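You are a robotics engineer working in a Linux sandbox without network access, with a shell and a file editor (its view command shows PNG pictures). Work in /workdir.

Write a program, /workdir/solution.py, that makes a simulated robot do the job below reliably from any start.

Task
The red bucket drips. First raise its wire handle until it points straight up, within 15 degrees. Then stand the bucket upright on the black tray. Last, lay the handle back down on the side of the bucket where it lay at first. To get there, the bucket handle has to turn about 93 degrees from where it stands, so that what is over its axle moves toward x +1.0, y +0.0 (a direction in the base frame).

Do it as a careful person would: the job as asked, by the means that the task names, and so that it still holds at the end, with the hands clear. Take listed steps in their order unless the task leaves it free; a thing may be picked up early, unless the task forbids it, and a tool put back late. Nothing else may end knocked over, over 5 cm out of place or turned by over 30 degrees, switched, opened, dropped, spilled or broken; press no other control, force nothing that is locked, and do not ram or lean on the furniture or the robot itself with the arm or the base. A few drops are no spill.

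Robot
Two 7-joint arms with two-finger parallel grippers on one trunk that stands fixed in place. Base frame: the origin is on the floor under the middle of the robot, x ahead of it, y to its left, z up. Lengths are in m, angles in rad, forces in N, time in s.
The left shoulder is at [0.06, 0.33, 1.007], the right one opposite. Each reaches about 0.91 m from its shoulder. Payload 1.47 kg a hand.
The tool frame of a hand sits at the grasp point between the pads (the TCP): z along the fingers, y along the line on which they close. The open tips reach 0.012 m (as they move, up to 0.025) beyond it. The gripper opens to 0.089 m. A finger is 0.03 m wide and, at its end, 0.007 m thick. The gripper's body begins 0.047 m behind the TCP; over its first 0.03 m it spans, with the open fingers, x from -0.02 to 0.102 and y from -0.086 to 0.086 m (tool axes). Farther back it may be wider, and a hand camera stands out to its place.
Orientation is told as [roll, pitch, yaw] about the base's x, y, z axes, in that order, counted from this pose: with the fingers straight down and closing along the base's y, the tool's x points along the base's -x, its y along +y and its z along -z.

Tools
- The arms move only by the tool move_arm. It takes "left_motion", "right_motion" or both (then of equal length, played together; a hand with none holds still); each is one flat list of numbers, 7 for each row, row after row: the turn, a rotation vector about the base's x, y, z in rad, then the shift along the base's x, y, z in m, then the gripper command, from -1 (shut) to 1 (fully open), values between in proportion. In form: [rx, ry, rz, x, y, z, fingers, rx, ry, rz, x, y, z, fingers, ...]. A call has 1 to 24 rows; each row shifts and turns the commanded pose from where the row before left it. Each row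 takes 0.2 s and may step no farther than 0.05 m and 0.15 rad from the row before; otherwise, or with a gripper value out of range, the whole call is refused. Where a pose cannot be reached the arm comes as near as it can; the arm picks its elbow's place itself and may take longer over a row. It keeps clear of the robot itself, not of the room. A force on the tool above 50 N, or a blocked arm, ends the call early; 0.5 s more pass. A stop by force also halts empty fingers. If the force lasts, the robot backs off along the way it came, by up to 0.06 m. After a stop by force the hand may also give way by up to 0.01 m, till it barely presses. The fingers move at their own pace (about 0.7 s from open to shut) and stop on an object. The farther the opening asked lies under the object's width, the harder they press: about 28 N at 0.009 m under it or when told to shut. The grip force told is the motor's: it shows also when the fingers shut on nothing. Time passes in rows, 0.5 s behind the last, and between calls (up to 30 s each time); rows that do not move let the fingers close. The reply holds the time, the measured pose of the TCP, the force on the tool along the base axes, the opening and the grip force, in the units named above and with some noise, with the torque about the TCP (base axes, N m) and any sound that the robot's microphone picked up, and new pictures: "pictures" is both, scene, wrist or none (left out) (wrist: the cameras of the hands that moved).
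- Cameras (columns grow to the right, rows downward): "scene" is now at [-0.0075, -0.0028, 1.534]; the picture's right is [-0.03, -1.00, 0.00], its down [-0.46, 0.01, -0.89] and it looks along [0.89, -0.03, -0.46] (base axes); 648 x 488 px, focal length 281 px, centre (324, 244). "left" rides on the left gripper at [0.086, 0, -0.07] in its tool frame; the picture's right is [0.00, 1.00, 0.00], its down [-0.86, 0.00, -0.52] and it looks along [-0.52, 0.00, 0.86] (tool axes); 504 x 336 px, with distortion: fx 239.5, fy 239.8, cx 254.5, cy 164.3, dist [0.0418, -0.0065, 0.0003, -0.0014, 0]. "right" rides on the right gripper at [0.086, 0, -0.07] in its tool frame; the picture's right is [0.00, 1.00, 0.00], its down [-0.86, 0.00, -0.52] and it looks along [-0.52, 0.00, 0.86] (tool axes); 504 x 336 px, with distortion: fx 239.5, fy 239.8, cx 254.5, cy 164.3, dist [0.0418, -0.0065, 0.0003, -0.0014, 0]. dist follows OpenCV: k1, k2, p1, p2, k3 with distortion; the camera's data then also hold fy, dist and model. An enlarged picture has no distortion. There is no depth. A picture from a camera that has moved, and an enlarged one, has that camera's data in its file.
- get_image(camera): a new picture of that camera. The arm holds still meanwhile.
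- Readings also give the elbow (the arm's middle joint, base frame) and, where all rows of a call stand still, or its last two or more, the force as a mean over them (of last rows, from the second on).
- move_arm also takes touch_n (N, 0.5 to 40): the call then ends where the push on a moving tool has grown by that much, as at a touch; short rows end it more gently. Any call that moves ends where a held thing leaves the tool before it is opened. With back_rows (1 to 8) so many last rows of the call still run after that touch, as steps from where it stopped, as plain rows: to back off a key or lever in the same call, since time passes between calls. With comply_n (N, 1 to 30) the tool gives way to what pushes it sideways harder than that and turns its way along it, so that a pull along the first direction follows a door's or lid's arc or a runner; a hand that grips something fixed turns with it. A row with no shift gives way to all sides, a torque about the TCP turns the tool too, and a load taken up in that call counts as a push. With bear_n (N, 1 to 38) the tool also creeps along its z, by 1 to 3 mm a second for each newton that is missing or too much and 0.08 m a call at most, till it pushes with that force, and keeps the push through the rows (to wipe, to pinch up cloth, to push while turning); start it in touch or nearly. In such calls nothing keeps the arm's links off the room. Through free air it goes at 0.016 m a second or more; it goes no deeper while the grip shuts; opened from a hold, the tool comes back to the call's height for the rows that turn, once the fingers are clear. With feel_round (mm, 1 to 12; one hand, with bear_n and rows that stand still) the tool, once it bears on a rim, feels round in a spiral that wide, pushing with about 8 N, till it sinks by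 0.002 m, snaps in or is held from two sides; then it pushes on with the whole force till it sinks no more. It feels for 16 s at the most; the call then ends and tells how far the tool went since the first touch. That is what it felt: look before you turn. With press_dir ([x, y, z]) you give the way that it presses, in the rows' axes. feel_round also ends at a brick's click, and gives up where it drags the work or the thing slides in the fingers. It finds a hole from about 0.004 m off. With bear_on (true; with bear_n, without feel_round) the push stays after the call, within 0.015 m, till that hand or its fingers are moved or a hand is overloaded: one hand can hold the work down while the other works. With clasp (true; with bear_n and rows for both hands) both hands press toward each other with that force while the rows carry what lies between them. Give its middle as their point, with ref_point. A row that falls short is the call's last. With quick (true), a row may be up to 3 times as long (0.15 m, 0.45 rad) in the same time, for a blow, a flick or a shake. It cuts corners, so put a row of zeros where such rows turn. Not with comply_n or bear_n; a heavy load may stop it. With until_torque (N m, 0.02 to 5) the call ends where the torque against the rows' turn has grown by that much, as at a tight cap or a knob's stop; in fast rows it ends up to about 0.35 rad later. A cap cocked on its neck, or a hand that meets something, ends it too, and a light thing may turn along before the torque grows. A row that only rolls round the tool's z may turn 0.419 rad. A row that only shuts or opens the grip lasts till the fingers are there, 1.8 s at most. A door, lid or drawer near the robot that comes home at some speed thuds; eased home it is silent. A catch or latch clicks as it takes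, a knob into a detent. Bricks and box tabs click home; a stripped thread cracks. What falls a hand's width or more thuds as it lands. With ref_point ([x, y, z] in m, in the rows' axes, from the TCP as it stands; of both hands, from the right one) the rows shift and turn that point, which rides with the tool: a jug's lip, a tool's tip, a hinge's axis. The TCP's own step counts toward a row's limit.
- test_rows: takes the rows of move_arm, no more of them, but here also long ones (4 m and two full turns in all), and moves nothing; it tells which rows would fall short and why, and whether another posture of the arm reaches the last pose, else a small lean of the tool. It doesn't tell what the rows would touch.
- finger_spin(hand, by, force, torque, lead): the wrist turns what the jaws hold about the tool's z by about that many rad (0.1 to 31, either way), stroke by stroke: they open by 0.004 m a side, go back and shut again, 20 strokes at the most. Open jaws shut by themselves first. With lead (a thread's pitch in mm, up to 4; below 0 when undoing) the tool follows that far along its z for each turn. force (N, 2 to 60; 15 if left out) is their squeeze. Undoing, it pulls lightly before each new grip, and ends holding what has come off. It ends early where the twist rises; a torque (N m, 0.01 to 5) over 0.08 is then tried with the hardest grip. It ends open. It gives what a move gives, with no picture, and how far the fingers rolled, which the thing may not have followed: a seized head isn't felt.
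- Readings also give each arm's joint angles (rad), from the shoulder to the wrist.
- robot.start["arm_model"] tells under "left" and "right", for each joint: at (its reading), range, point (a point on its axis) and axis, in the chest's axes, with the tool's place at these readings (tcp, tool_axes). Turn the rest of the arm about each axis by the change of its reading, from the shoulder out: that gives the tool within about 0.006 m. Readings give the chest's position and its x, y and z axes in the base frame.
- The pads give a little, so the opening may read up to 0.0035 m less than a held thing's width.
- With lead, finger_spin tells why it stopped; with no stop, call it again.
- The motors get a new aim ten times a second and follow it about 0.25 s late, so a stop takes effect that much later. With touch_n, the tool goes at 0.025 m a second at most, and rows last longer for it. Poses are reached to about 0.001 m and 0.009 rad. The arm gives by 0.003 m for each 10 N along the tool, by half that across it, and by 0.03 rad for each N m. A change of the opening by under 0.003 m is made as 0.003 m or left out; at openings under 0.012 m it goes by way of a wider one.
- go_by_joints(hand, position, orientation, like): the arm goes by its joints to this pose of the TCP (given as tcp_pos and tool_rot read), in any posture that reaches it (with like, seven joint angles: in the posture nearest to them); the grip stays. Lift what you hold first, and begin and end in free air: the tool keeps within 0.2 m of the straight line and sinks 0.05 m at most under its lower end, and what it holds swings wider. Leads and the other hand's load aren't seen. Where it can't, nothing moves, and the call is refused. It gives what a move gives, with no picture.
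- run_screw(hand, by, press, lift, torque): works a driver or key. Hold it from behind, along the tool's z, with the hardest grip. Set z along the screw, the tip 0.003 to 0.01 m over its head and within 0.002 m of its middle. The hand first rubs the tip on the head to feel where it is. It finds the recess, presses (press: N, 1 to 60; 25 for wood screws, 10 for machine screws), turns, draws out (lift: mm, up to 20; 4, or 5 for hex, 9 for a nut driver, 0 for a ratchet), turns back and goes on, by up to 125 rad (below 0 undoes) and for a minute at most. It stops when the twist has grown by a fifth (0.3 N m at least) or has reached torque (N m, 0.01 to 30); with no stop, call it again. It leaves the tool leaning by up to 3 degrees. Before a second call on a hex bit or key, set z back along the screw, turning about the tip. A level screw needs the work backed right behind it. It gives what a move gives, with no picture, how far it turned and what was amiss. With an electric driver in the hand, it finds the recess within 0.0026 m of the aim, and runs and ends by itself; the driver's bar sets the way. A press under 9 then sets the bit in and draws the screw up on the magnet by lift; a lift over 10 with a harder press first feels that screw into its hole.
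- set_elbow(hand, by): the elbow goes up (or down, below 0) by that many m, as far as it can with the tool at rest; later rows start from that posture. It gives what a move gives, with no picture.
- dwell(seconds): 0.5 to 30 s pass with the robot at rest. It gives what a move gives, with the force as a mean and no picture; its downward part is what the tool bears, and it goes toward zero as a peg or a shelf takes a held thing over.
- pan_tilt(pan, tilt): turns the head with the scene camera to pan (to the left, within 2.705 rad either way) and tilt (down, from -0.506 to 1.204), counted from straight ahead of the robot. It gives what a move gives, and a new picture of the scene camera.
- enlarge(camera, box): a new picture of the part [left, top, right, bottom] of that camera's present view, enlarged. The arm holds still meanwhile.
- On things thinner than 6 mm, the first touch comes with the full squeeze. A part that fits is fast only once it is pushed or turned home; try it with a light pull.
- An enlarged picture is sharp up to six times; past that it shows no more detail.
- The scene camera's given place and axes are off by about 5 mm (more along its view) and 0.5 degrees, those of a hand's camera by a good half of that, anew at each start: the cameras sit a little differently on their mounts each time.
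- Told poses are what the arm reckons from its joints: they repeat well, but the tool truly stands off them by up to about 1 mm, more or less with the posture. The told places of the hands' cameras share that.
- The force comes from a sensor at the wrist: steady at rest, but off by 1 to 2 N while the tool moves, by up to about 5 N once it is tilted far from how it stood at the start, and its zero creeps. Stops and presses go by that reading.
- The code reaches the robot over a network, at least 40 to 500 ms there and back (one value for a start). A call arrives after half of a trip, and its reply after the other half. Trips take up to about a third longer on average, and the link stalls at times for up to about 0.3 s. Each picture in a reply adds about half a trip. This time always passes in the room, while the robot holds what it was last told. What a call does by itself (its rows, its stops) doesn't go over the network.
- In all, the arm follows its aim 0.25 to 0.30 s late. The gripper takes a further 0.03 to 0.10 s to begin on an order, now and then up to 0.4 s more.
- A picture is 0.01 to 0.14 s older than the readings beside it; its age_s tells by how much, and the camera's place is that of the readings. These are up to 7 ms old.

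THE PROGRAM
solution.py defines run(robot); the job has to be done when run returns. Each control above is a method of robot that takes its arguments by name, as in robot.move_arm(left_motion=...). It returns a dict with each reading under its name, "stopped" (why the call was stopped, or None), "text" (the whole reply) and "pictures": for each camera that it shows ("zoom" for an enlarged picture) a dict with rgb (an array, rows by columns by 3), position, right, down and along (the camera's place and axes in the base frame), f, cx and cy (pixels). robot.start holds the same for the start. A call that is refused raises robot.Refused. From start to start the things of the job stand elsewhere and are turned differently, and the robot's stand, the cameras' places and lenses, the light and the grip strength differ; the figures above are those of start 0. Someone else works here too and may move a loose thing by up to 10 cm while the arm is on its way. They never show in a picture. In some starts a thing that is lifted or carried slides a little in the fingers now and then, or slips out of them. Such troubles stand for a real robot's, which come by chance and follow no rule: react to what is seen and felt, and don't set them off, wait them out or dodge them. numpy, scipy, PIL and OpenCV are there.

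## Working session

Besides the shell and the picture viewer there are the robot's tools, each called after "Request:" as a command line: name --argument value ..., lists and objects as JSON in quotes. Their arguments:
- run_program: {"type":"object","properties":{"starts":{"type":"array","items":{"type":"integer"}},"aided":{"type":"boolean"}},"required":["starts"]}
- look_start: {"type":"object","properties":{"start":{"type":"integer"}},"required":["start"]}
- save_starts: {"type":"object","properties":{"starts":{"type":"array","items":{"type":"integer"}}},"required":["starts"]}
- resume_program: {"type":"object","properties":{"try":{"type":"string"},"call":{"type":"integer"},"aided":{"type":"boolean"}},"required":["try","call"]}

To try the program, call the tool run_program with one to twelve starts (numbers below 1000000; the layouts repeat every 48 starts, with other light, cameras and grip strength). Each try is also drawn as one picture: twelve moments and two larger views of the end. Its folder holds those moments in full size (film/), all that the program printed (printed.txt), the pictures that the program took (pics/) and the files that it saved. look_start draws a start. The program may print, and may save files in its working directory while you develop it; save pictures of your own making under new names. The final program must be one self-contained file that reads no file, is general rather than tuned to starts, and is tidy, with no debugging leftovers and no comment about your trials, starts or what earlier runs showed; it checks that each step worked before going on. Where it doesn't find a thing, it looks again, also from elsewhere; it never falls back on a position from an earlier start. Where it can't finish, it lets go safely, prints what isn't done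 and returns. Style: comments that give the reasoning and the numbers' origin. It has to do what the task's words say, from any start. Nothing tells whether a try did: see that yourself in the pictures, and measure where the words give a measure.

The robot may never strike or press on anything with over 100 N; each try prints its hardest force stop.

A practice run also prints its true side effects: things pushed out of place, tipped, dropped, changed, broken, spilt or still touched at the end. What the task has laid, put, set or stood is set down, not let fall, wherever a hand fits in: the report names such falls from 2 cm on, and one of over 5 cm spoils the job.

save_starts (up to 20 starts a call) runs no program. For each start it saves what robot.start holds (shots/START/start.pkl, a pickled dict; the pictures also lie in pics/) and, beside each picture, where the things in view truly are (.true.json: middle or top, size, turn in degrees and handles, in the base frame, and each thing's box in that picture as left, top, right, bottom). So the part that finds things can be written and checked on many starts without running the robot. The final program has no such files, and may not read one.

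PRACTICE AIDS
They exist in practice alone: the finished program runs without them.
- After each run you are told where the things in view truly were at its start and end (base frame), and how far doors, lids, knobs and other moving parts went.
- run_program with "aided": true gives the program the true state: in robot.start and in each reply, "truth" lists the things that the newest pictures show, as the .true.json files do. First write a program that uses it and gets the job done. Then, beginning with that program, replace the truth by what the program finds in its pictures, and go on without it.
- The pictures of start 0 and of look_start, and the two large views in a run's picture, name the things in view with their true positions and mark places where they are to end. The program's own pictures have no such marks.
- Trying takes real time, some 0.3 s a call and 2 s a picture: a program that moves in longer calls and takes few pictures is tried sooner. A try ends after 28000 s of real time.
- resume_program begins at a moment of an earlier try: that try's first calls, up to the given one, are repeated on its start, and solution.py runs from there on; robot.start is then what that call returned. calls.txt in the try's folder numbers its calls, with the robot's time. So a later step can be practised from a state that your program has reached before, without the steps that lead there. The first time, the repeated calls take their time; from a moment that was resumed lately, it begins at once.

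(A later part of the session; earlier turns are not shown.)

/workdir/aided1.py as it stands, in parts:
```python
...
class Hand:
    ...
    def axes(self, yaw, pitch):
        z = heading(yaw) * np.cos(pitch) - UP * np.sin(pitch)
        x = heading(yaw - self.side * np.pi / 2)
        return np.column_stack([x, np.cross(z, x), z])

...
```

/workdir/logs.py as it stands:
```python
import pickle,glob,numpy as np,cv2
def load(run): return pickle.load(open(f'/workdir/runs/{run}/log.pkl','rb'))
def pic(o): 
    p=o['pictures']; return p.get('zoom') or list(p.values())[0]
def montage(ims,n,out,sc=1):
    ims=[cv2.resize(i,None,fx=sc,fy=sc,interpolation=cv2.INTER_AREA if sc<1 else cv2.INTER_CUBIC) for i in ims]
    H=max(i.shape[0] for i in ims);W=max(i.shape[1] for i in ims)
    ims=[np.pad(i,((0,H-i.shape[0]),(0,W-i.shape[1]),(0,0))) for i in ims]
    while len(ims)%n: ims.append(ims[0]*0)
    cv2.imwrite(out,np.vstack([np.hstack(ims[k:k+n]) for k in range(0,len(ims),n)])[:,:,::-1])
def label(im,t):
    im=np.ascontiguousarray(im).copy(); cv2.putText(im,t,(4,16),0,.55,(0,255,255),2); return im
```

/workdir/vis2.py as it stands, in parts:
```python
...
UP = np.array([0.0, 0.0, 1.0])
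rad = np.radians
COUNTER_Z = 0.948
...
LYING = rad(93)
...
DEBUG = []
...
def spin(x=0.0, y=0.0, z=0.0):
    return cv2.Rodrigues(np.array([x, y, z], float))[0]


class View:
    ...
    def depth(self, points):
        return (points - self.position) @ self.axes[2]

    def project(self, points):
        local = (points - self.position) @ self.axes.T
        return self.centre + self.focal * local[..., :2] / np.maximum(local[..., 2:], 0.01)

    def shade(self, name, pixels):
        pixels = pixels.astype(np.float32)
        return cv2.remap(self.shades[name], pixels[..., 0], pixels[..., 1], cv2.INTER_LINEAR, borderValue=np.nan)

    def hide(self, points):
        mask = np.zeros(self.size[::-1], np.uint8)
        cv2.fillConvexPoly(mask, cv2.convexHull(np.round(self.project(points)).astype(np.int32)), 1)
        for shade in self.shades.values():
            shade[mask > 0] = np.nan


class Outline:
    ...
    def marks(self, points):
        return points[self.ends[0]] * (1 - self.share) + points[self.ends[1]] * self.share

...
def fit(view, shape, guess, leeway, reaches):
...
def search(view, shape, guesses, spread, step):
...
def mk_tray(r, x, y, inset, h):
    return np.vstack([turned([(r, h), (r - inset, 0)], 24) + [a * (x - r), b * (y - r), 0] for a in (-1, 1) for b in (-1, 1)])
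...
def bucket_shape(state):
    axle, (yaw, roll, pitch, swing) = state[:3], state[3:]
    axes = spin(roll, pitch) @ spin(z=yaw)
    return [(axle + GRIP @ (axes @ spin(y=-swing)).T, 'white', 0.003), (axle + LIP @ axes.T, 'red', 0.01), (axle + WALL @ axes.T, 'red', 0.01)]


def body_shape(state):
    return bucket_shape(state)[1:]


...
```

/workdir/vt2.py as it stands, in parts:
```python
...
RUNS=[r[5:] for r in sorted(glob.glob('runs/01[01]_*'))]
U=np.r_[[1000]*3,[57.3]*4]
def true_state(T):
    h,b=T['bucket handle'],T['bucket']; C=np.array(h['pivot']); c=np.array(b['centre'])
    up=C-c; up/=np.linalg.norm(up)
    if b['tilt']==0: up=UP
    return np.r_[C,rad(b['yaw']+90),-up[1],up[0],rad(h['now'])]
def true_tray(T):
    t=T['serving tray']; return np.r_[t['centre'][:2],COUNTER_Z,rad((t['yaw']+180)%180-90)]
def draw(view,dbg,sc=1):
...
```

View /workdir/v/a.png

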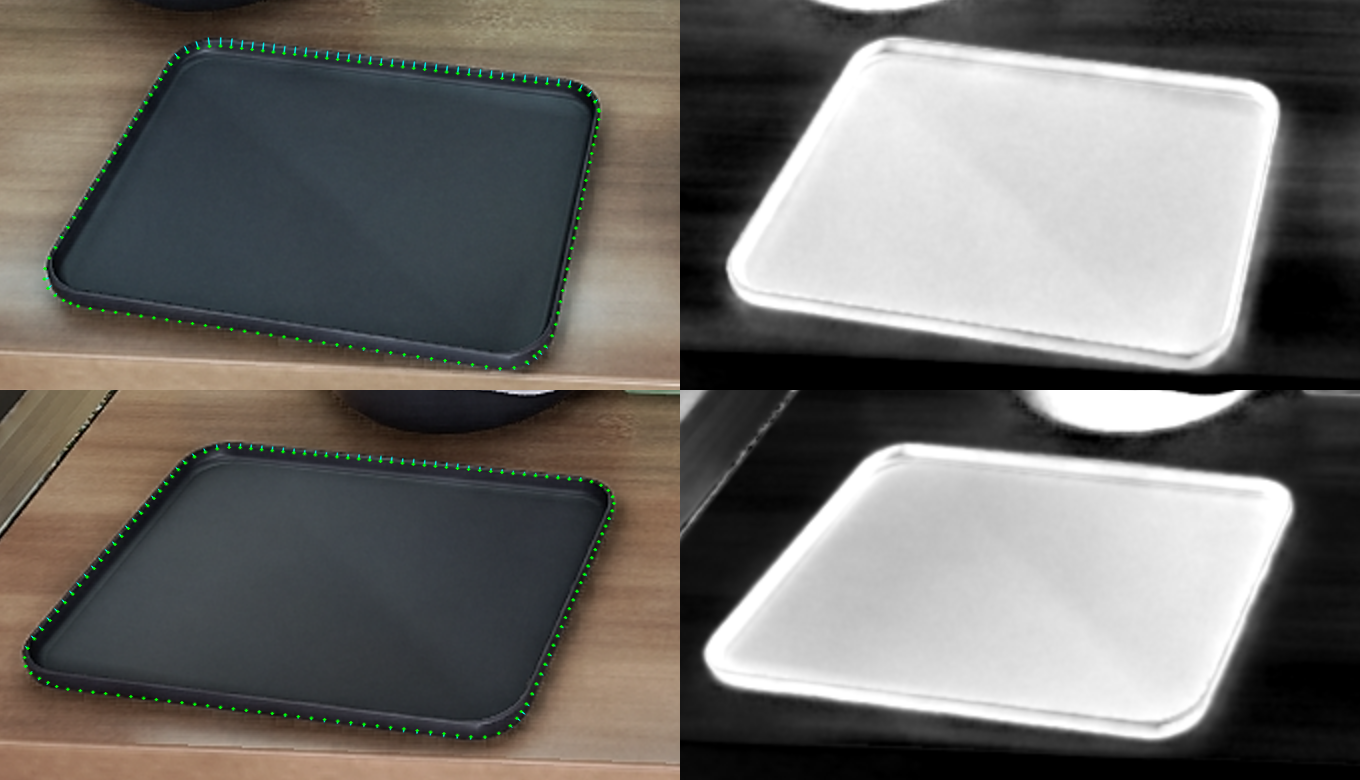

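```bash
cd /workdir; cat > t_tray2.py <<'EOF'
from vt2 import *
cal=pickle.load(open('calib.pkl','rb'))[1]
V=[]
for r in RUNS:
    log={k[0]:k for k in load(r)[::-1]}
    for tag in('survey_zt','over_zt','end_zt'):
        if tag not in log or (r=='011_start36' and tag!='survey_zt'): continue
        _,o,h,T=log[tag]; V.append((r,tag,pic(o),T))
def mk(p,r,T,kind):
    v=View(p); e=cal[r,'scene']; v.position=v.position+e[:3]@v.axes; v.axes=spin(*e[3:])@v.axes
    c=cv2.GaussianBlur(v.rgb.astype(np.float32),(0,0),.7); R,G,B=c.transpose(2,0,1)
    if kind==1: v.shades['black']=np.clip(1.3-R/130,0,1)*np.clip(.8+3.5*(B-R)/(B+R+10),0,1)
    if kind==2: v.shades['black']=np.clip(1.8-R/100,0,1)*np.clip(.8+3.5*(B-R)/(B+R+10),0,1)
    v.hide(np.vstack([p[0] for p in body_shape(true_state(T))]))
    return v
for kind in(0,1,2):
    views=[(tag,mk(p,r,T,kind),true_tray(T)) for r,tag,p,T in V]
    for ts in(dict(r=.025,x=.1,y=.135,inset=0,h=.014),dict(r=.03,x=.1,y=.135,inset=0,h=.014),dict(r=.03,x=.101,y=.136,inset=.001,h=.014),dict(r=.03,x=.101,y=.136,inset=.003,h=.014)):
        vis2.TRAY=mk_tray(**ts); E={}
        for tag,v,t in views:
            tt,m=fit(v,tray_shape,t+[.005,.005,0,.03],np.array([.03,.03,.001,.2]),[.02,.015,.01,.006])
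            o=DEBUG[0][2]; ok=(o[1]>.12)
            E.setdefault(tag,[]).append(np.r_[((tt-t)*U[:4])[[0,1,3]],m[0]*100,np.abs(o[0][ok]).mean()*10])
        print(kind,list(ts.values()),*[f'{k[:4]} {np.mean(e,0)} {np.std(e,0)[:3]}' for k,e in E.items()])
EOF
python3 t_tray2.py
```

```text
0 [0.025, 0.1, 0.135, 0, 0.014] surv [ 3.2  1.7 -0.1 96.8  9.4] [0.9 1.1 0.3] over [ 3.2  2.1 -0.1 95.9  6.3] [0.9 1.3 0.2] end_ [ 3.4  2.1 -0.1 97.3  5.9] [1.1 1.3 0.2]
0 [0.03, 0.1, 0.135, 0, 0.014] surv [ 2.7  1.4 -0.1 98.2  9. ] [0.8 0.9 0.2] over [ 2.6  2.1 -0.  96.   7. ] [1.  1.4 0.2] end_ [ 3.1  2.  -0.1 96.4  6.7] [1.1 1.3 0.2]
0 [0.03, 0.101, 0.136, 0.001, 0.014] surv [ 2.9  1.7 -0.1 92.3 11.7] [0.9 1.  0.2] over [ 2.7  2.3  0.  96.   7.6] [1.  1.1 0.2] end_ [ 3.1  2.3 -0.  95.7  7.8] [1.1 1.1 0.3]
0 [0.03, 0.101, 0.136, 0.003, 0.014] surv [ 0.9  0.8  0.1 99.3  7.8] [0.7 0.7 0.3] over [ 0.4  1.2  0.1 99.8  6.5] [0.9 0.8 0.2] end_ [ 1.   1.1  0.1 99.8  6.4] [1.  0.8 0.3]
1 [0.025, 0.1, 0.135, 0, 0.014] surv [ 4.   2.  -0.1 85.9 12.1] [0.9 1.2 0.3] over [ 3.9  2.5 -0.  90.2  7.5] [0.9 1.3 0.2] end_ [ 4.   2.4 -0.  91.5  7.2] [1.1 1.3 0.2]
1 [0.03, 0.1, 0.135, 0, 0.014] surv [ 3.2  1.7 -0.1 91.9 11.4] [1.  1.  0.3] over [ 3.2  2.5  0.  93.7  7.7] [1.  1.4 0.2] end_ [ 3.6  2.4 -0.  94.5  7.7] [1.1 1.3 0.2]
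1 [0.03, 0.101, 0.136, 0.001, 0.014] surv [ 3.5  2.3 -0.  81.9 14.4] [1.  1.2 0.3] over [ 3.3  2.7  0.  90.1  8.9] [1.1 1.1 0.2] end_ [ 3.6  2.7 -0.  90.7  9.1] [1.1 1.1 0.2]
1 [0.03, 0.101, 0.136, 0.003, 0.014] surv [ 1.2  1.2  0.2 98.3 10.5] [0.7 0.7 0.3] over [ 1.   1.6  0.2 94.1  7.7] [1.  0.8 0.2] end_ [ 1.4  1.6  0.1 96.4  7.7] [1.  0.8 0.2]
2 [0.025, 0.1, 0.135, 0, 0.014] surv [ 3.8  2.  -0.1 90.1 11.4] [0.9 1.2 0.3] over [ 3.8  2.5 -0.1 90.4  7.9] [1.  1.4 0.2] end_ [ 3.9  2.5 -0.1 93.2  7.7] [1.1 1.4 0.3]
2 [0.03, 0.1, 0.135, 0, 0.014] surv [ 3.   1.7 -0.1 96.  10.6] [1.  0.9 0.2] over [ 3.2  2.5 -0.  93.8  8.1] [1.  1.4 0.2] end_ [ 3.6  2.4 -0.1 94.6  8. ] [1.1 1.4 0.2]
2 [0.03, 0.101, 0.136, 0.001, 0.014] surv [ 3.4  2.2 -0.1 86.3 13.5] [1.  1.2 0.3] over [ 3.3  2.8 -0.  90.   9.2] [1.1 1.2 0.2] end_ [ 3.5  2.7 -0.  91.7  9.1] [1.1 1.1 0.2]
2 [0.03, 0.101, 0.136, 0.003, 0.014] surv [ 1.2  1.2  0.1 99.5  9.5] [0.8 0.7 0.3] over [ 0.9  1.7  0.1 94.2  7.9] [1.  0.9 0.2] end_ [ 1.4  1.6  0.  96.   7.8] [1.  0.8 0.3]
```

```bash
cd /workdir; sed -i 's/TS = dict(.*/TS = dict(r=.03, x=.1, y=.135, inset=.003, h=.014)/' vis2.py; cat > t_zb.py <<'EOF'
from vt2 import *
P=[(x,y) for x in(.52,.72) for y in np.arange(-.4,.61,.2)]
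def handle(v,b):
    best=-1e9
    for swing in rad([93,0,-93]):
      for yaw in rad(np.arange(-40,41,4)):
        for ds in ([0] if swing else rad([-8,-4,0,4,8])):
            s=np.r_[b[:3],yaw,b[4:6],swing+ds]
            pts=bucket_shape(s)[0][0]; l=Outline(v,pts,.003); m=l.marks(pts); px=v.project(m); a=l.normals*(.006*v.focal[0]/v.depth(m))[:,None]
            sc=np.nansum(v.shade('white',(px-a)[None])-v.shade('white',(px+a)[None]))/len(m)
            if sc>best: best,st=sc,s
    return st,best
ims=[]
for r in RUNS:
    log={k[0]:k for k in load(r)[::-1]}
    for tag in('survey','standing','over','end'):
        if tag+'_zb' not in log or (r=='011_start36' and tag in('over','end')): continue
        v=View(pic(log[tag][1]))
        s=search(v,body_shape,[np.r_[p,1.2,0,0,0,LYING] for p in P],.1,.01)
        b,m=fit(v,body_shape,s,np.array([.03,.03,.015,.01,.03,.03,.01]),[.03,.02,.015])
        _,o,h,T=log[tag+'_zb']; z=View(pic(o)); t=true_state(T)
        b,m=fit(z,body_shape,b,np.array([.02,.02,.015,.01,.03,.03,.01]),[.015,.01,.006])
        s,sc=handle(z,b)
        b2,m=fit(z,bucket_shape,s,np.array([.01,.01,.01,.1,.03,.03,.01 if s[6]>1 else .1]),[.01,.008,.005,.004])
        line=f'{r:12s} {tag:9s} {(b2-t)*U} sc {sc:.2f} m {np.array(m)*100} tilt {t[4:6]*57.3}'
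        if tag in('over','end'):
            z.hide(np.vstack([p[0] for p in body_shape(b2)])); dz=b2[2]-t[2]
            s2=search(z,tray_shape,[np.r_[b2[:2],COUNTER_Z+dz,rad(a)] for a in range(-45,46,15)],.15,.01)
            tt,m2=fit(z,tray_shape,s2,np.array([.03,.03,.001,.2]),[.02,.015,.01,.006])
            line+=f' rel {((tt-true_tray(T))[:2]-(b2-t)[:2])*1000} {m2[0]:.2f}'
        print(line)
        ims.append(label(z.rgb,r[4:]+tag))
montage(ims[:16],4,'v/a.png',.55)
EOF
python3 t_zb.py
```

```text
010_start10  survey    [ 4.5 -3.5  3.5  0.1  0.2 -0.5  0.1] sc 0.93 m [98.7 88.9 94.4] tilt [-0.  0.]
010_start10  standing  [ 5.3 -3.6  3.5 -2.7  0.1 -0.1  1.1] sc 0.67 m [98.6 88.9 97.2] tilt [-0.  0.]
010_start10  over      [ 2.8 -3.1  3.9 13.1  0.4 -0.7  1.4] sc 0.44 m [40.3 59.4 98.6] tilt [-0.  0.] rel [1.2 0.1] 0.97
010_start10  end       [ 3.  -3.4  4.9  0.7  0.2 -0.5 -0.1] sc 0.95 m [98.7 84.1 97.1] tilt [-0.  0.] rel [0.3 0.2] 1.03
010_start27  survey    [-2.7 -2.6  0.7 -0.2 -0.1  0.1  0. ] sc 0.73 m [97.3 90.2 95.9] tilt [-0.  0.]
010_start27  standing  [-3.1 -2.2  1.1  0.2 -0.2  0.3  0.9] sc 0.39 m [89.2 86.9 95.9] tilt [-0.  0.]
010_start27  over      [-0.8 -2.4  0.9 32.3 -0.   0.6  1.7] sc 0.28 m [35.5 62.9 94.5] tilt [-0.  0.] rel [-2.4 -0.3] 0.95
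010_start27  end       [-3.4 -2.6  1.3 -0.7  0.   0.2 -0. ] sc 0.71 m [98.6 82.  93.2] tilt [-0.  0.] rel [ 0.1 -0.2] 0.95
011_start17  survey    [-0.3  8.  -1.4 -0.  -0.2  0.3  0. ] sc 0.84 m [97.3 93.5 91.7] tilt [-0.  0.]
011_start17  standing  [ 0.5  8.6 -1.6 -5.9 -0.4  0.5  0.6] sc 0.54 m [82.4 83.9 90.3] tilt [-0.  0.]
011_start17  over      [-7.6  7.6 -0.4 25.3 -1.   0.1  5.6] sc 0.44 m [41.1 74.2 89. ] tilt [-0.  0.] rel [ 0.9 -1.5] 0.98
011_start17  end       [-6.7  7.7 -0.5  0.5 -0.5  0.1 -0. ] sc 0.82 m [98.7 90.2 97.3] tilt [-0.  0.] rel [ 0.7 -1.6] 1.00
011_start2   survey    [ 0.8  1.1  1.8 -0.1 -0.  -0.1  0.1] sc 0.91 m [98.6 90.3 93.2] tilt [-0.  0.]
011_start2   standing  [ 1.4  0.9  1.7  0.6  0.  -0.1  0.1] sc 0.67 m [97.3 88.5 91.8] tilt [-0.  0.]
011_start2   over      [-2.8  0.8  2.5 25.2  0.1 -1.   1.3] sc 0.54 m [49.3 82.  97.3] tilt [-0.  0.] rel [4.1 1. ] 0.97
011_start2   end       [-0.7  1.4  3.1  0.5 -0.4  0.2 -0.1] sc 0.87 m [98.7 80.3 88.2] tilt [-0.5 -3.1] rel [ 2.3 -0.1] 1.01
011_start20  survey    [-3.7  3.4  3.8  0.3  0.2  0.   0.1] sc 0.88 m [98.6 91.8 95.8] tilt [-0.  0.]
011_start20  standing  [-2.6  3.7  3.9  2.4  0.1  0.4  1.3] sc 0.64 m [97.3 90.3 91.8] tilt [-0.  0.]
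011_start20  over      [-11.1   2.7   6.6  25.1  -0.   -0.8   1.1] sc 0.55 m [ 50.7  67.2 100. ] tilt [-0.  0.] rel [3.4 1.9] 1.02
011_start20  end       [-9.1  2.1  7.5  0.3  0.5 -0.4 -0.2] sc 0.85 m [98.7 93.4 94.7] tilt [-0.   3.6] rel [0.4 2.2] 1.00
011_start23  survey    [-8.4  0.2 -3.4 -0.1  0.6  0.3 -0. ] sc 0.92 m [98.6 80.6 87.5] tilt [-0.  0.]
011_start23  standing  [-7.9  0.1 -3.5 -0.1  0.6  0.3  0.4] sc 0.72 m [98.6 87.1 88.9] tilt [-0.  0.]
011_start23  over      [-9.9  0.2  0.4 23.1  0.6  0.1  2.7] sc 0.53 m [47.9 75.8 97.2] tilt [-0.  0.] rel [-1.9  2.5] 1.00
011_start23  end       [-8.9  0.2  0.6  0.2  0.9  0.4 -0. ] sc 0.91 m [98.7 88.7 91.5] tilt [-0.  -3.1] rel [-2.3  2.7] 1.00
011_start26  survey    [ 3.7  8.5 -2.   0.4  0.5 -0.1  0.1] sc 0.95 m [97.3 87.1 94.5] tilt [-0.  0.]
011_start26  standing  [ 4.1  8.5 -1.9  3.5  0.4  0.2  1.4] sc 0.68 m [97.3 88.5 90.5] tilt [-0.  0.]
011_start26  over      [-3.4  7.2  2.4  5.   0.4 -0.9 -0.5] sc 0.55 m [54.7 72.1 95.9] tilt [-0.  0.] rel [2.3 3.8] 1.03
011_start26  end       [-1.7  7.4  2.9  0.8  0.6 -0.2 -0.2] sc 0.94 m [97.3 90.2 94.7] tilt [-0.  3.] rel [1.1 2.9] 1.03
011_start31  survey    [ 1.7 -4.4  0.2 -0.2 -0.1 -0.1  0.1] sc 0.81 m [100.   87.1  91.7] tilt [-0.  0.]
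011_start31  standing  [ 2.5 -4.1  0.8 -0.  -0.2  0.4  1.8] sc 0.51 m [98.6 88.7 94.5] tilt [-0.  0.]
011_start31  over      [ 1.4 -4.7 -0.4 14.5 -0.4 -0.7  0.1] sc 0.43 m [41.9 75.8 97.3] tilt [-0.  0.] rel [1.5 0.4] 1.00
011_start31  end       [ 2.1 -4.1  0.4  0.2 -0.4  0.1 -0. ] sc 0.78 m [98.7 91.8 88.6] tilt [ 1.  -3.1] rel [ 0.2 -0.6] 0.98
011_start36  survey    [ 1.2  0.9 -1.3 -0.1  0.1  0.1  0. ] sc 0.94 m [97.3 90.2 91.9] tilt [-0.  0.]
011_start36  standing  [ 1.5  0.9 -1.5  0.2  0.1  0.1 -0. ] sc 0.65 m [97.3 88.5 90.5] tilt [-0.  0.]
011_start37  survey    [10.5 -0.6  1.5  0.3  0.5 -0.4  0. ] sc 0.85 m [97.3 87.3 93. ] tilt [-0.  0.]
011_start37  standing  [11.7 -0.6  2.  -0.3  0.5  0.1  2. ] sc 0.47 m [95.9 88.7 94.4] tilt [-0.  0.]
011_start37  over      [ 5.9 -1.7  5.1 13.   1.  -1.2 -0.1] sc 0.37 m [47.3 77.4 94.4] tilt [-1.   0.5] rel [2.4 2.2] 0.97
011_start37  end       [ 8.4 -1.2  5.2  0.6  0.6 -0.4 -0.1] sc 0.82 m [97.4 87.1 94.5] tilt [-0.  0.] rel [0.5 2.1] 0.99
```

View /workdir/v/a.png

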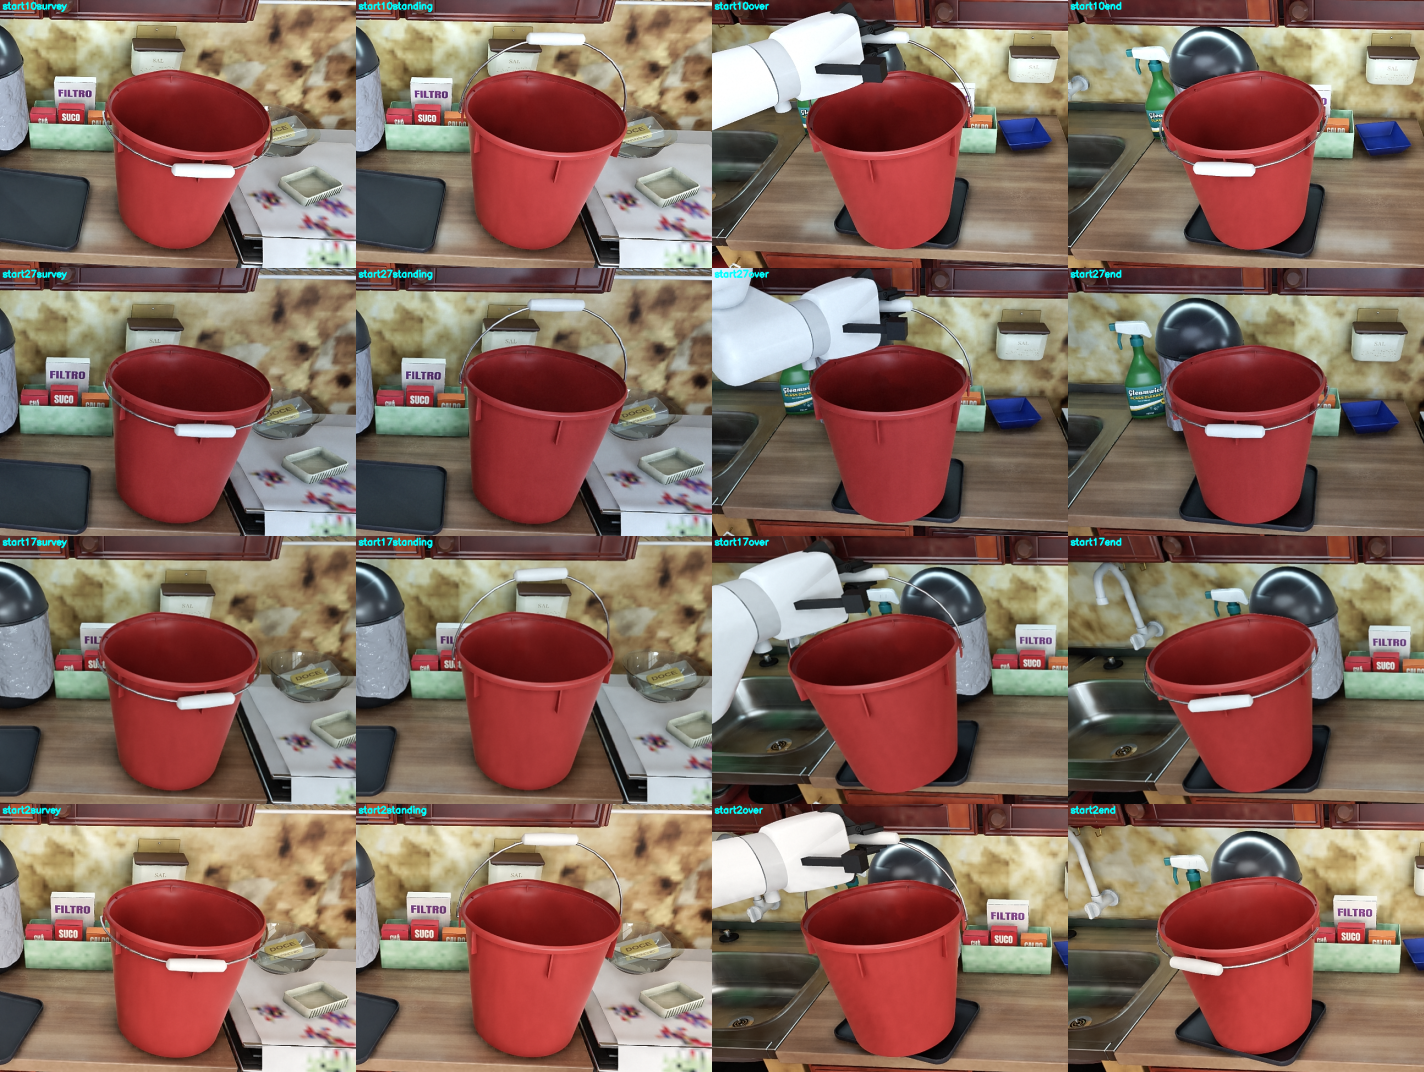

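```bash
cd /workdir; cat > t_lean.py <<'EOF'
from vt2 import *
for r in RUNS:
    if r.endswith('36'): continue
    print(r, 'tray yaw',round(np.degrees(true_tray(load(r)[0][3])[3])))
    s=''
    for tag,o,h,T in load(r):
        if tag in('over','over2','down','released','square','pinch2','tipped','slack','low','rimpassed','laid','end'):
            b=true_state(T); t=true_tray(T); foot=b[:3]-.245*spin(b[4],b[5])@UP
            d=(foot-t[:3])@spin(z=t[3]); s+=f" {tag[:5]}({d[0]*1000:.0f},{d[1]*1000:.0f},{T['bucket']['tilt']}°)"
    print('  ',s)
EOF
python3 t_lean.py
```

```text
010_start10 tray yaw -7
    over(-31,-4,0°) over2(1,0,0°) down(1,1,0°) relea(1,1,0°) squar(1,1,0°) pinch(1,1,0°) tippe(1,1,0°) slack(-3,1,0°) low(-4,1,0°) rimpa(-5,0,0°) laid(-5,0,0°) end(-5,0,0°)
010_start27 tray yaw -4
    over(-32,6,0°) over2(0,0,0°) down(-0,1,0°) relea(-0,1,0°) squar(-0,1,0°) pinch(-0,1,0°) tippe(-0,1,0°) slack(-0,1,0°) low(-1,1,0°) rimpa(-1,1,0°) laid(-1,1,0°) end(-1,1,0°)
011_start17 tray yaw 2
    over(-31,0,0°) over2(0,1,0°) down(0,1,0°) relea(-0,-1,0°) squar(-0,-1,0°) pinch(-0,-1,0°) tippe(-0,-1,0°) slack(-4,-2,0°) low(-6,-2,0°) rimpa(-6,-3,0°) laid(-6,-3,0°) end(-6,-3,0°)
011_start2 tray yaw -15
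    over(-29,-10,0°) over2(4,1,1°) down(13,3,3°) relea(13,3,3°) squar(11,2,3°) pinch(10,1,3°) tippe(10,5,3°) slack(8,4,3°) low(9,-18,3°) rimpa(9,-17,3°) laid(9,-17,3°) end(9,-17,3°)
011_start20 tray yaw -6
    over(-30,-5,0°) over2(-8,0,0°) down(-12,-0,1°) relea(-18,0,2°) squar(-18,0,2°) pinch(-19,0,2°) tippe(-22,-0,3°) slack(-24,-1,3°) low(-23,-0,3°) rimpa(-24,-1,3°) laid(-24,-1,3°) end(-24,-1,3°)
011_start23 tray yaw 5
    over(-33,2,0°) over2(0,0,0°) down(0,1,0°) relea(0,1,0°) squar(0,1,0°) pinch(-1,1,0°) tippe(6,-4,2°) slack(9,2,4°) low(8,3,3°) rimpa(8,2,3°) laid(8,2,3°) end(8,2,3°)
011_start26 tray yaw -6
    over(-32,-1,0°) over2(-9,0,0°) down(-20,-1,2°) relea(-23,1,3°) squar(-23,1,3°) pinch(-24,1,3°) tippe(-24,1,3°) slack(-23,-0,3°) low(-29,-1,3°) rimpa(-19,-3,4°) laid(-23,-3,3°) end(-24,1,3°)
011_start31 tray yaw 19
    over(-28,10,0°) over2(1,-0,0°) down(13,-5,3°) relea(10,-3,3°) squar(10,-3,3°) pinch(7,-2,3°) tippe(7,-3,3°) slack(8,-3,3°) low(8,-5,3°) rimpa(8,-5,3°) laid(8,-5,3°) end(8,-5,3°)
011_start37 tray yaw -2
    over(-37,-0,1°) over2(-1,1,0°) down(-1,1,0°) relea(-1,-1,0°) squar(-1,-1,0°) pinch(-1,-0,0°) tippe(-2,-0,0°) slack(-2,-0,0°) low(-3,-0,0°) rimpa(-3,-0,0°) laid(-3,-0,0°) end(-3,-0,0°)
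```

```bash
cd /workdir; cat > t_hand.py <<'EOF'
from vt2 import *
A=np.array([[0,1,0],[-.856,0,-.517],[-.517,0,.856]])
FINGERS=[np.array([[x,s*y,z] for x in(-.0145,.0145) for y in(.0444,.0519) for z in(.011,-.034)]) for s in(1,-1)]
def calibrate(picture):
    v=View(picture); R=v.axes.T@A; p=v.position-R@[.0863,0,-.0702]
    return fit(v,lambda s:[(p+b@R.T-s@v.axes,'finger',.001) for b in FINGERS],np.zeros(3),np.array([.003,.003,.004]),[.012,.008,.005,.003,.002,.002])
def pts(s):
    ax=spin(s[4],s[5])@spin(z=s[3])
    return np.r_[s[:3]+ax@spin(y=-s[6])@[0,0,.1455],s[:3]+ax@[-.14,0,.01]]
rng=np.random.default_rng(0)
if __name__=='__main__':
  import sys
  E={}; ims=[]
  for r in RUNS:
    L=load(r); off={n:calibrate(L[0][1]['pictures'][n])[0] for n in('left','right')}
    seen=set()
    for tag,o,h,T in L:
        if tag not in('front','near','lifted','open','backed','pre','around','hanging','released','square','low','laid'): continue
        name=list(o['pictures'])[0]
        if r.endswith('36') and name=='left': continue
        v=View(pic(o),off[name]); t=true_state(T)
        for k in range(3):
            g=t+np.r_[rng.normal(0,[.006,.005,.004]),rad(rng.normal(0,[1 if t[6]>1 else 3,.5,.5,.1 if t[6]>1.5 else 1.5]))]
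            s,m=fit(v,bucket_shape,g,np.array([.01,.01,.006,.05,.015,.015,.01 if t[6]>1.5 else .05]),[.025,.015,.01,.006,.004,.003])
            E.setdefault(name+' '+tag,[]).append(np.r_[(pts(s)-pts(t))*1000,(s-t)[3:]*57.3,np.array(m)*100])
        if r==RUNS[2]: ims.append(label(draw(v,DEBUG),tag))
  for k,e in E.items():
    e=np.array(e); print(f'{k:15s} mean',e.mean(0)[:10],'sd',e.std(0)[:10],'minmatch',e.min(0)[10:])
  montage(ims,4,'v/a.png',.8)
EOF
python3 t_hand.py
```

```text
right front     mean [ 1.1 -0.9 -0.3  1.1 -0.9 -0.2  0.1 -0.  -0.   0. ] sd [0.6 1.2 0.5 0.7 1.2 0.5 0.2 0.2 0.3 0.1] minmatch [97.4 75.  65.7]
right near      mean [ 0.8 -0.8 -0.3  0.8 -0.8 -0.4  0.4  0.1  0.2 -0. ] sd [0.7 0.8 0.3 0.7 0.9 0.4 0.4 0.2 0.4 0.1] minmatch [97.3 48.  46.2]
right lifted    mean [ 1.5 -1.5 -1.5  1.4 -1.3 -1.2 -0.1  0.2  0.2  0.1] sd [0.5 1.  0.4 0.5 0.9 1.  0.2 0.2 0.2 0.4] minmatch [86.7 76.2 75. ]
right open      mean [ 2.4 -3.  -1.9 -0.3 -2.  -1.6 -0.5 -0.   0.1 -0.9] sd [1.  1.2 0.6 3.6 1.7 1.1 1.2 0.5 0.5 1.6] minmatch [82.9 29.7  0. ]
right backed    mean [ 0.6 -1.  -1.1  0.7 -0.6 -1.2  0.1  0.2 -0.1 -0. ] sd [1.  1.  0.8 1.  1.6 1.1 0.7 0.2 0.3 0.6] minmatch [79.7 93.9  0. ]
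left pre        mean [-0.7 -0.5  1.1  0.   2.1  0.8 -1.   0.1 -0.1  0.1] sd [1.6 0.7 0.9 1.8 6.6 1.  2.6 0.2 0.4 0.9] minmatch [53.4 95.1  0. ]
left around     mean [ 0.9 -0.7  1.5  0.6  0.2  1.2 -0.2  0.1 -0.1 -0.3] sd [1.4 0.9 1.3 1.4 6.  1.5 2.4 0.2 0.3 0.7] minmatch [68.9 74.2  0. ]
left hanging    mean [ 0.8 -1.   1.5  1.3 -0.3  1.1 -0.1  0.2 -0.2 -0. ] sd [1.5 0.9 1.2 1.8 5.8 1.7 2.4 0.2 0.4 1.1] minmatch [65.6 90.6  0. ]
left released   mean [ 1.4 -0.6  1.1  2.1  0.1  0.6  0.   0.3 -0.2  0. ] sd [1.3 1.5 0.6 2.2 6.  1.1 2.3 0.2 0.3 1. ] minmatch [59.4 64.5  0. ]
left square     mean [ 0.6 -1.1  0.6  0.2 -1.4  0.6  0.3  0.1 -0.  -0.2] sd [1.  3.3 0.9 5.8 5.4 1.2 1.5 0.5 0.6 2.1] minmatch [55.4 29.7  0. ]
left low        mean [1.1 0.8 0.6 1.2 1.  1.2 0.3 0.3 0.2 0.3] sd [0.7 0.8 0.9 0.8 1.  1.2 0.4 0.3 0.3 0.3] minmatch [87.8 65.1 61.5]
left laid       mean [ 0.7  0.5  1.3  0.7  0.5  1.9 -0.   0.1  0.   0.2] sd [0.8 0.9 1.  0.8 0.9 0.9 0.5 0.3 0.3 0.1] minmatch [87.8 42.1 65. ]
left backed     mean [-0.2 -0.   1.5 -0.2 -0.1  1.8 -0.2  0.1  0.1  0.1] sd [1.4 0.8 0.9 1.4 0.8 0.9 0.4 0.3 0.4 0.1] minmatch [98.7 65.4 71.7]
```

View /workdir/v/a.png

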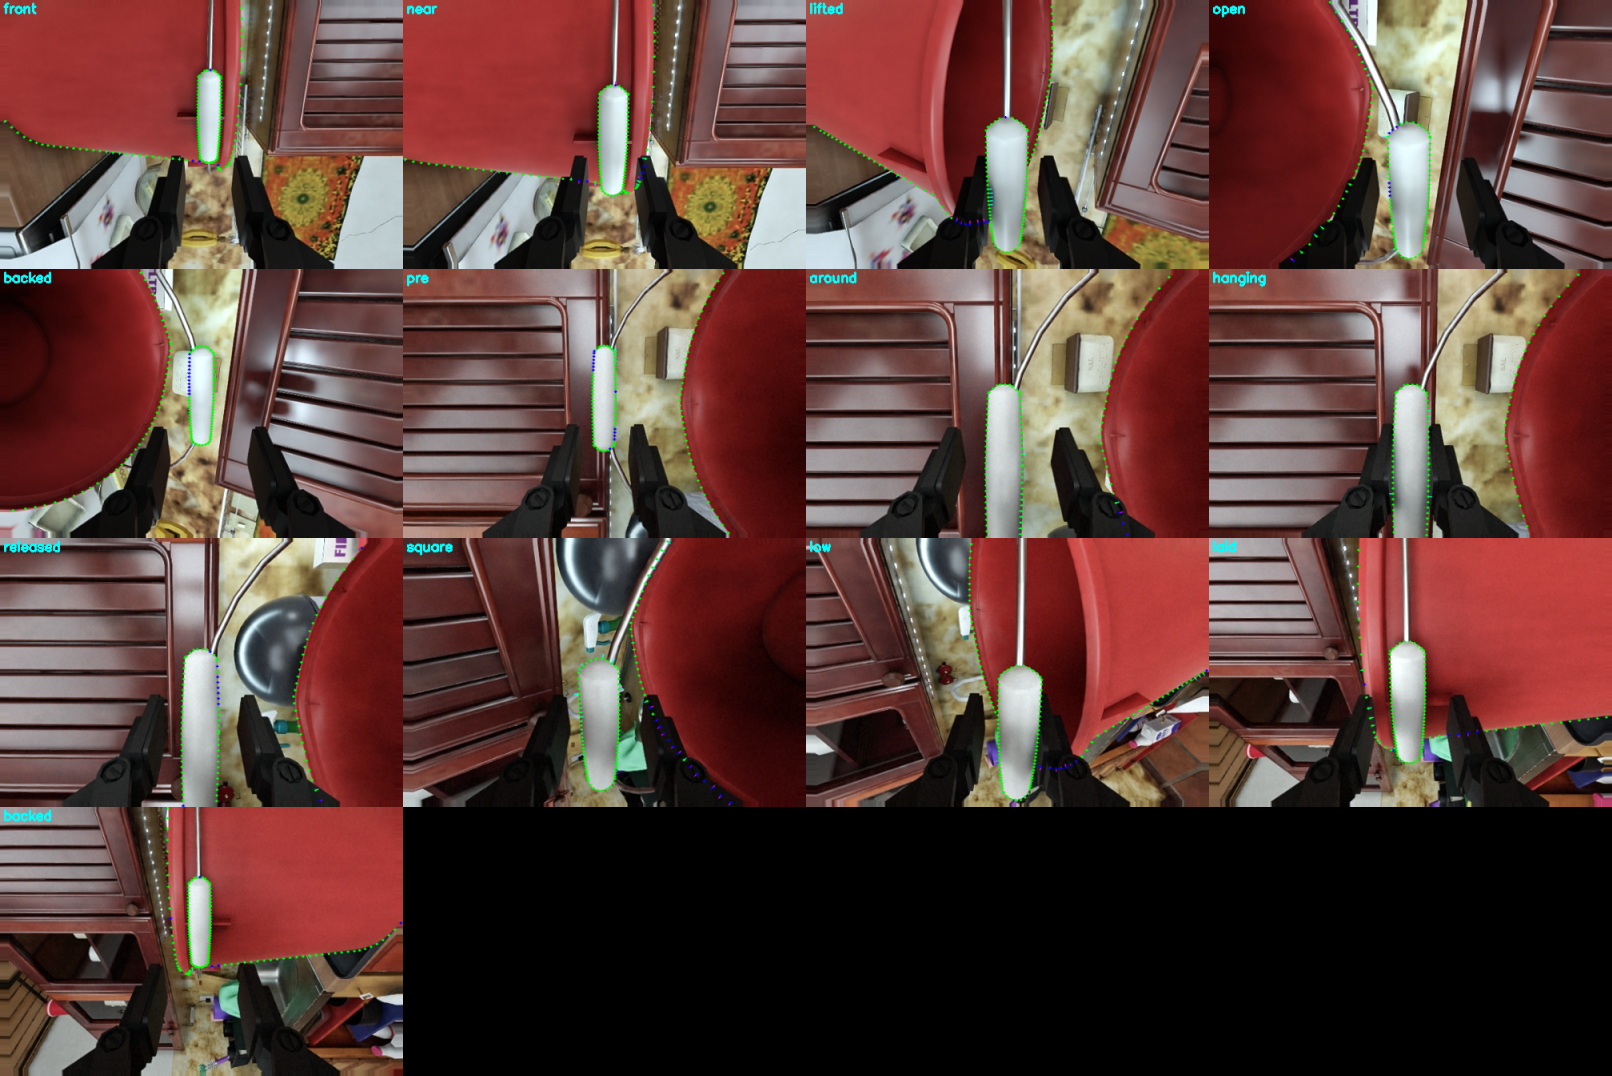

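```bash
cd /workdir; for r in 011_start26 011_start20 011_start23 011_start37; do echo == $r; awk '/^around/,/^released/' runs/$r/trace.txt | grep -v '_z[bt]' | cut -c1-210; done
```

```text
== 011_start26
around       [0.681, -0.1, 1.08] -90.0 tilt 0 swing 2.3 tray [0.668, 0.354] (42.8, [0.6708, -0.0969, 1.3371], [-0.9, 0.3, -0.6], 0.0549, [2.9, -0.6, -1.9, 1.2, -1.9, 0.2, -0.3])
pinched      [0.681, -0.1, 1.08] -90.0 tilt 0 swing 2.3 tray [0.668, 0.354] (45.8, [0.6702, -0.0967, 1.3379], [-0.8, 0.8, 0.4], 0.0201, [2.9, -0.6, -1.9, 1.2, -1.9, 0.2, -0.3])
weight 0.0
hanging      [0.675, -0.102, 1.102] -90.0 tilt 1 swing 2.1 tray [0.668, 0.354] (49.3, [0.6705, -0.0967, 1.3594], [-0.7, 0.3, -0.5], 0.0204, [2.9, -0.6, -1.9, 1.2, -1.8, 0.3, -0.4])
carried      [0.637, 0.356, 1.103] -90.0 tilt 0 swing 1.3 tray [0.668, 0.354] (57.4, [0.6307, 0.357, 1.3614], [-0.6, -0.4, -4.8], 0.0201, [1.9, -0.5, -2.0, 1.2, -2.2, -0.8, 0.2])
over         [0.636, 0.356, 1.103] -90.0 tilt 0 swing 1.3 tray [0.668, 0.354] 
over2        [0.658, 0.355, 1.103] -90.0 tilt 0 swing -1.6 tray [0.668, 0.354] (60.5, [0.6619, 0.3568, 1.3606], [-2.2, 0.6, -4.8], 0.0201, [2.2, -0.6, -2.2, 0.9, -2.3, -0.8, 0.3])
    4.4 1.3532
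    3.8 1.3515
    4.1 1.3494
    -1.7 1.3488
down         [0.653, 0.355, 1.091] -90.0 tilt 2 swing -0.5 tray [0.667, 0.354] (73.3, [0.6628, 0.3556, 1.3488], [-1.3, 0.0, 1.2], 0.0201, [2.1, -0.6, -2.1, 1.1, -2.3, -0.8, 0.3])
released     [0.651, 0.356, 1.09] -90.0 tilt 3 swing 0.1 tray [0.667, 0.354] (75.3, [0.6629, 0.3561, 1.3489], [-1.0, 0.5, -0.6], 0.0447, [2.1, -0.6, -2.1, 1.0, -2.3, -0.8, 0.3])
== 011_start20
around       [0.631, -0.15, 1.08] -90.0 tilt 0 swing 2.0 tray [0.63, 0.308] (43.6, [0.6218, -0.1458, 1.3384], [-0.1, 0.0, -0.4], 0.0548, [1.2, 0.5, -1.0, 1.0, -1.9, -0.3, 0.8])
pinched      [0.631, -0.15, 1.08] -90.0 tilt 0 swing 2.0 tray [0.63, 0.308] (46.8, [0.6214, -0.146, 1.3384], [-0.1, 0.3, 0.4], 0.02, [1.2, 0.5, -1.0, 1.0, -1.9, -0.3, 0.8])
weight 4.4
hanging      [0.632, -0.15, 1.102] -90.0 tilt 0 swing 1.6 tray [0.63, 0.308] (50.4, [0.6217, -0.1463, 1.3599], [-0.3, 0.0, -4.7], 0.02, [1.0, 0.8, -1.5, 0.5, -1.6, -0.6, 1.2])
carried      [0.599, 0.306, 1.103] -90.0 tilt 0 swing 2.0 tray [0.63, 0.308] (57.8, [0.5906, 0.3097, 1.3618], [-0.3, -0.6, -4.2], 0.02, [1.5, -0.2, -1.8, 1.6, -1.7, -0.9, -0.0])
over         [0.599, 0.306, 1.103] -90.0 tilt 0 swing 2.0 tray [0.63, 0.308] 
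over2        [0.622, 0.308, 1.103] -90.0 tilt 0 swing -0.9 tray [0.63, 0.308] (60.9, [0.6201, 0.3126, 1.3608], [-1.4, -0.1, -4.0], 0.02, [1.8, -0.3, -1.9, 1.4, -1.9, -0.8, 0.1])
    3.9 1.3539
    4.4 1.3517
    -1.1 1.3507
down         [0.62, 0.309, 1.093] -90.0 tilt 1 swing 0.4 tray [0.63, 0.308] (71.0, [0.6198, 0.3125, 1.3507], [-0.6, -0.4, 0.8], 0.02, [1.7, -0.3, -1.9, 1.5, -1.9, -0.8, -0.0])
released     [0.617, 0.31, 1.091] -90.0 tilt 2 swing 1.3 tray [0.63, 0.308] (73.1, [0.62, 0.3128, 1.3503], [-0.2, 0.3, -0.8], 0.0447, [1.7, -0.3, -1.9, 1.5, -1.9, -0.8, 0.0])
== 011_start23
around       [0.618, -0.112, 1.08] -96.0 tilt 0 swing 2.6 tray [0.621, 0.209] (40.8, [0.6082, -0.1073, 1.3375], [0.2, 0.1, 0.0], 0.0548, [2.7, -0.5, -1.9, 1.4, -2.0, 0.1, -0.1])
pinched      [0.618, -0.112, 1.08] -96.0 tilt 0 swing 2.6 tray [0.621, 0.209] (43.5, [0.6083, -0.1072, 1.3375], [0.0, 0.3, 0.1], 0.02, [2.7, -0.5, -1.9, 1.4, -2.0, 0.1, -0.1])
weight 4.3
hanging      [0.618, -0.112, 1.103] -96.0 tilt 0 swing 2.4 tray [0.621, 0.209] (46.6, [0.6081, -0.1068, 1.3599], [0.0, -0.2, -4.2], 0.02, [2.8, -0.5, -1.9, 1.4, -1.8, 0.1, -0.3])
carried      [0.588, 0.208, 1.103] -96.0 tilt 0 swing 2.6 tray [0.621, 0.209] (51.7, [0.5785, 0.2133, 1.3604], [0.1, -0.1, -4.1], 0.02, [1.5, -0.5, -1.3, 1.6, -2.2, -0.5, 0.2])
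over         [0.588, 0.208, 1.103] -96.0 tilt 0 swing 2.6 tray [0.621, 0.209] 
over2        [0.622, 0.209, 1.103] -96.0 tilt 0 swing 2.2 tray [0.621, 0.209] (54.4, [0.6121, 0.2142, 1.3601], [0.2, 0.1, -4.3], 0.02, [1.8, -0.5, -1.6, 1.4, -2.2, -0.6, 0.2])
    4.2 1.3532
    3.1 1.3516
    -3.3 1.3515
down         [0.621, 0.21, 1.094] -96.0 tilt 0 swing 2.9 tray [0.621, 0.209] (63.4, [0.6108, 0.2144, 1.3515], [1.0, -0.5, 3.4], 0.02, [1.8, -0.5, -1.5, 1.5, -2.2, -0.5, 0.2])
released     [0.621, 0.21, 1.094] -96.0 tilt 0 swing 2.7 tray [0.621, 0.209] (65.6, [0.611, 0.2144, 1.3517], [0.1, -0.3, 0.0], 0.0448, [1.8, -0.5, -1.5, 1.5, -2.2, -0.5, 0.2])
== 011_start37
around       [0.581, -0.1, 1.08] -90.0 tilt 0 swing 2.7 tray [0.585, 0.251] (38.9, [0.5702, -0.0977, 1.339], [2.1, 1.7, 0.1], 0.0547, [1.3, 0.1, -0.8, 1.4, -2.3, -0.1, 0.8])
pinched      [0.581, -0.1, 1.08] -90.0 tilt 0 swing 2.6 tray [0.585, 0.251] (41.6, [0.5702, -0.0972, 1.3407], [2.4, 1.3, 2.8], 0.0201, [1.3, 0.1, -0.8, 1.4, -2.3, -0.1, 0.8])
weight 4.2
hanging      [0.581, -0.1, 1.102] -90.0 tilt 0 swing 2.0 tray [0.585, 0.251] (44.8, [0.5706, -0.0976, 1.3619], [1.8, 2.2, -3.9], 0.0201, [1.5, 0.2, -1.1, 1.3, -2.1, -0.2, 0.7])
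carried      [0.548, 0.254, 1.104] -91.0 tilt 1 swing 5.9 tray [0.585, 0.251] (50.4, [0.5404, 0.2533, 1.3615], [2.1, 2.0, -4.1], 0.0201, [1.5, -1.1, -0.9, 2.1, -1.2, 0.2, -1.2])
over         [0.548, 0.253, 1.104] -91.0 tilt 1 swing 5.9 tray [0.585, 0.251] 
over2        [0.585, 0.252, 1.105] -90.0 tilt 0 swing 5.5 tray [0.585, 0.251] (53.1, [0.5758, 0.251, 1.3621], [1.2, 1.2, -3.2], 0.0201, [1.6, -1.1, -1.0, 2.0, -1.3, 0.2, -1.2])
    4.3 1.3549
    2.5 1.3535
    0.7 1.3517
down         [0.584, 0.251, 1.095] -90.0 tilt 0 swing 5.9 tray [0.585, 0.251] (62.0, [0.576, 0.2498, 1.3517], [1.6, 1.7, -0.4], 0.0201, [1.5, -1.1, -1.0, 2.1, -1.3, 0.2, -1.2])
released     [0.584, 0.25, 1.094] -90.0 tilt 0 swing 5.9 tray [0.585, 0.251] (63.5, [0.576, 0.25, 1.3512], [2.1, 2.1, 0.3], 0.0449, [1.5, -1.1, -1.0, 2.1, -1.3, 0.2, -1.2])
```

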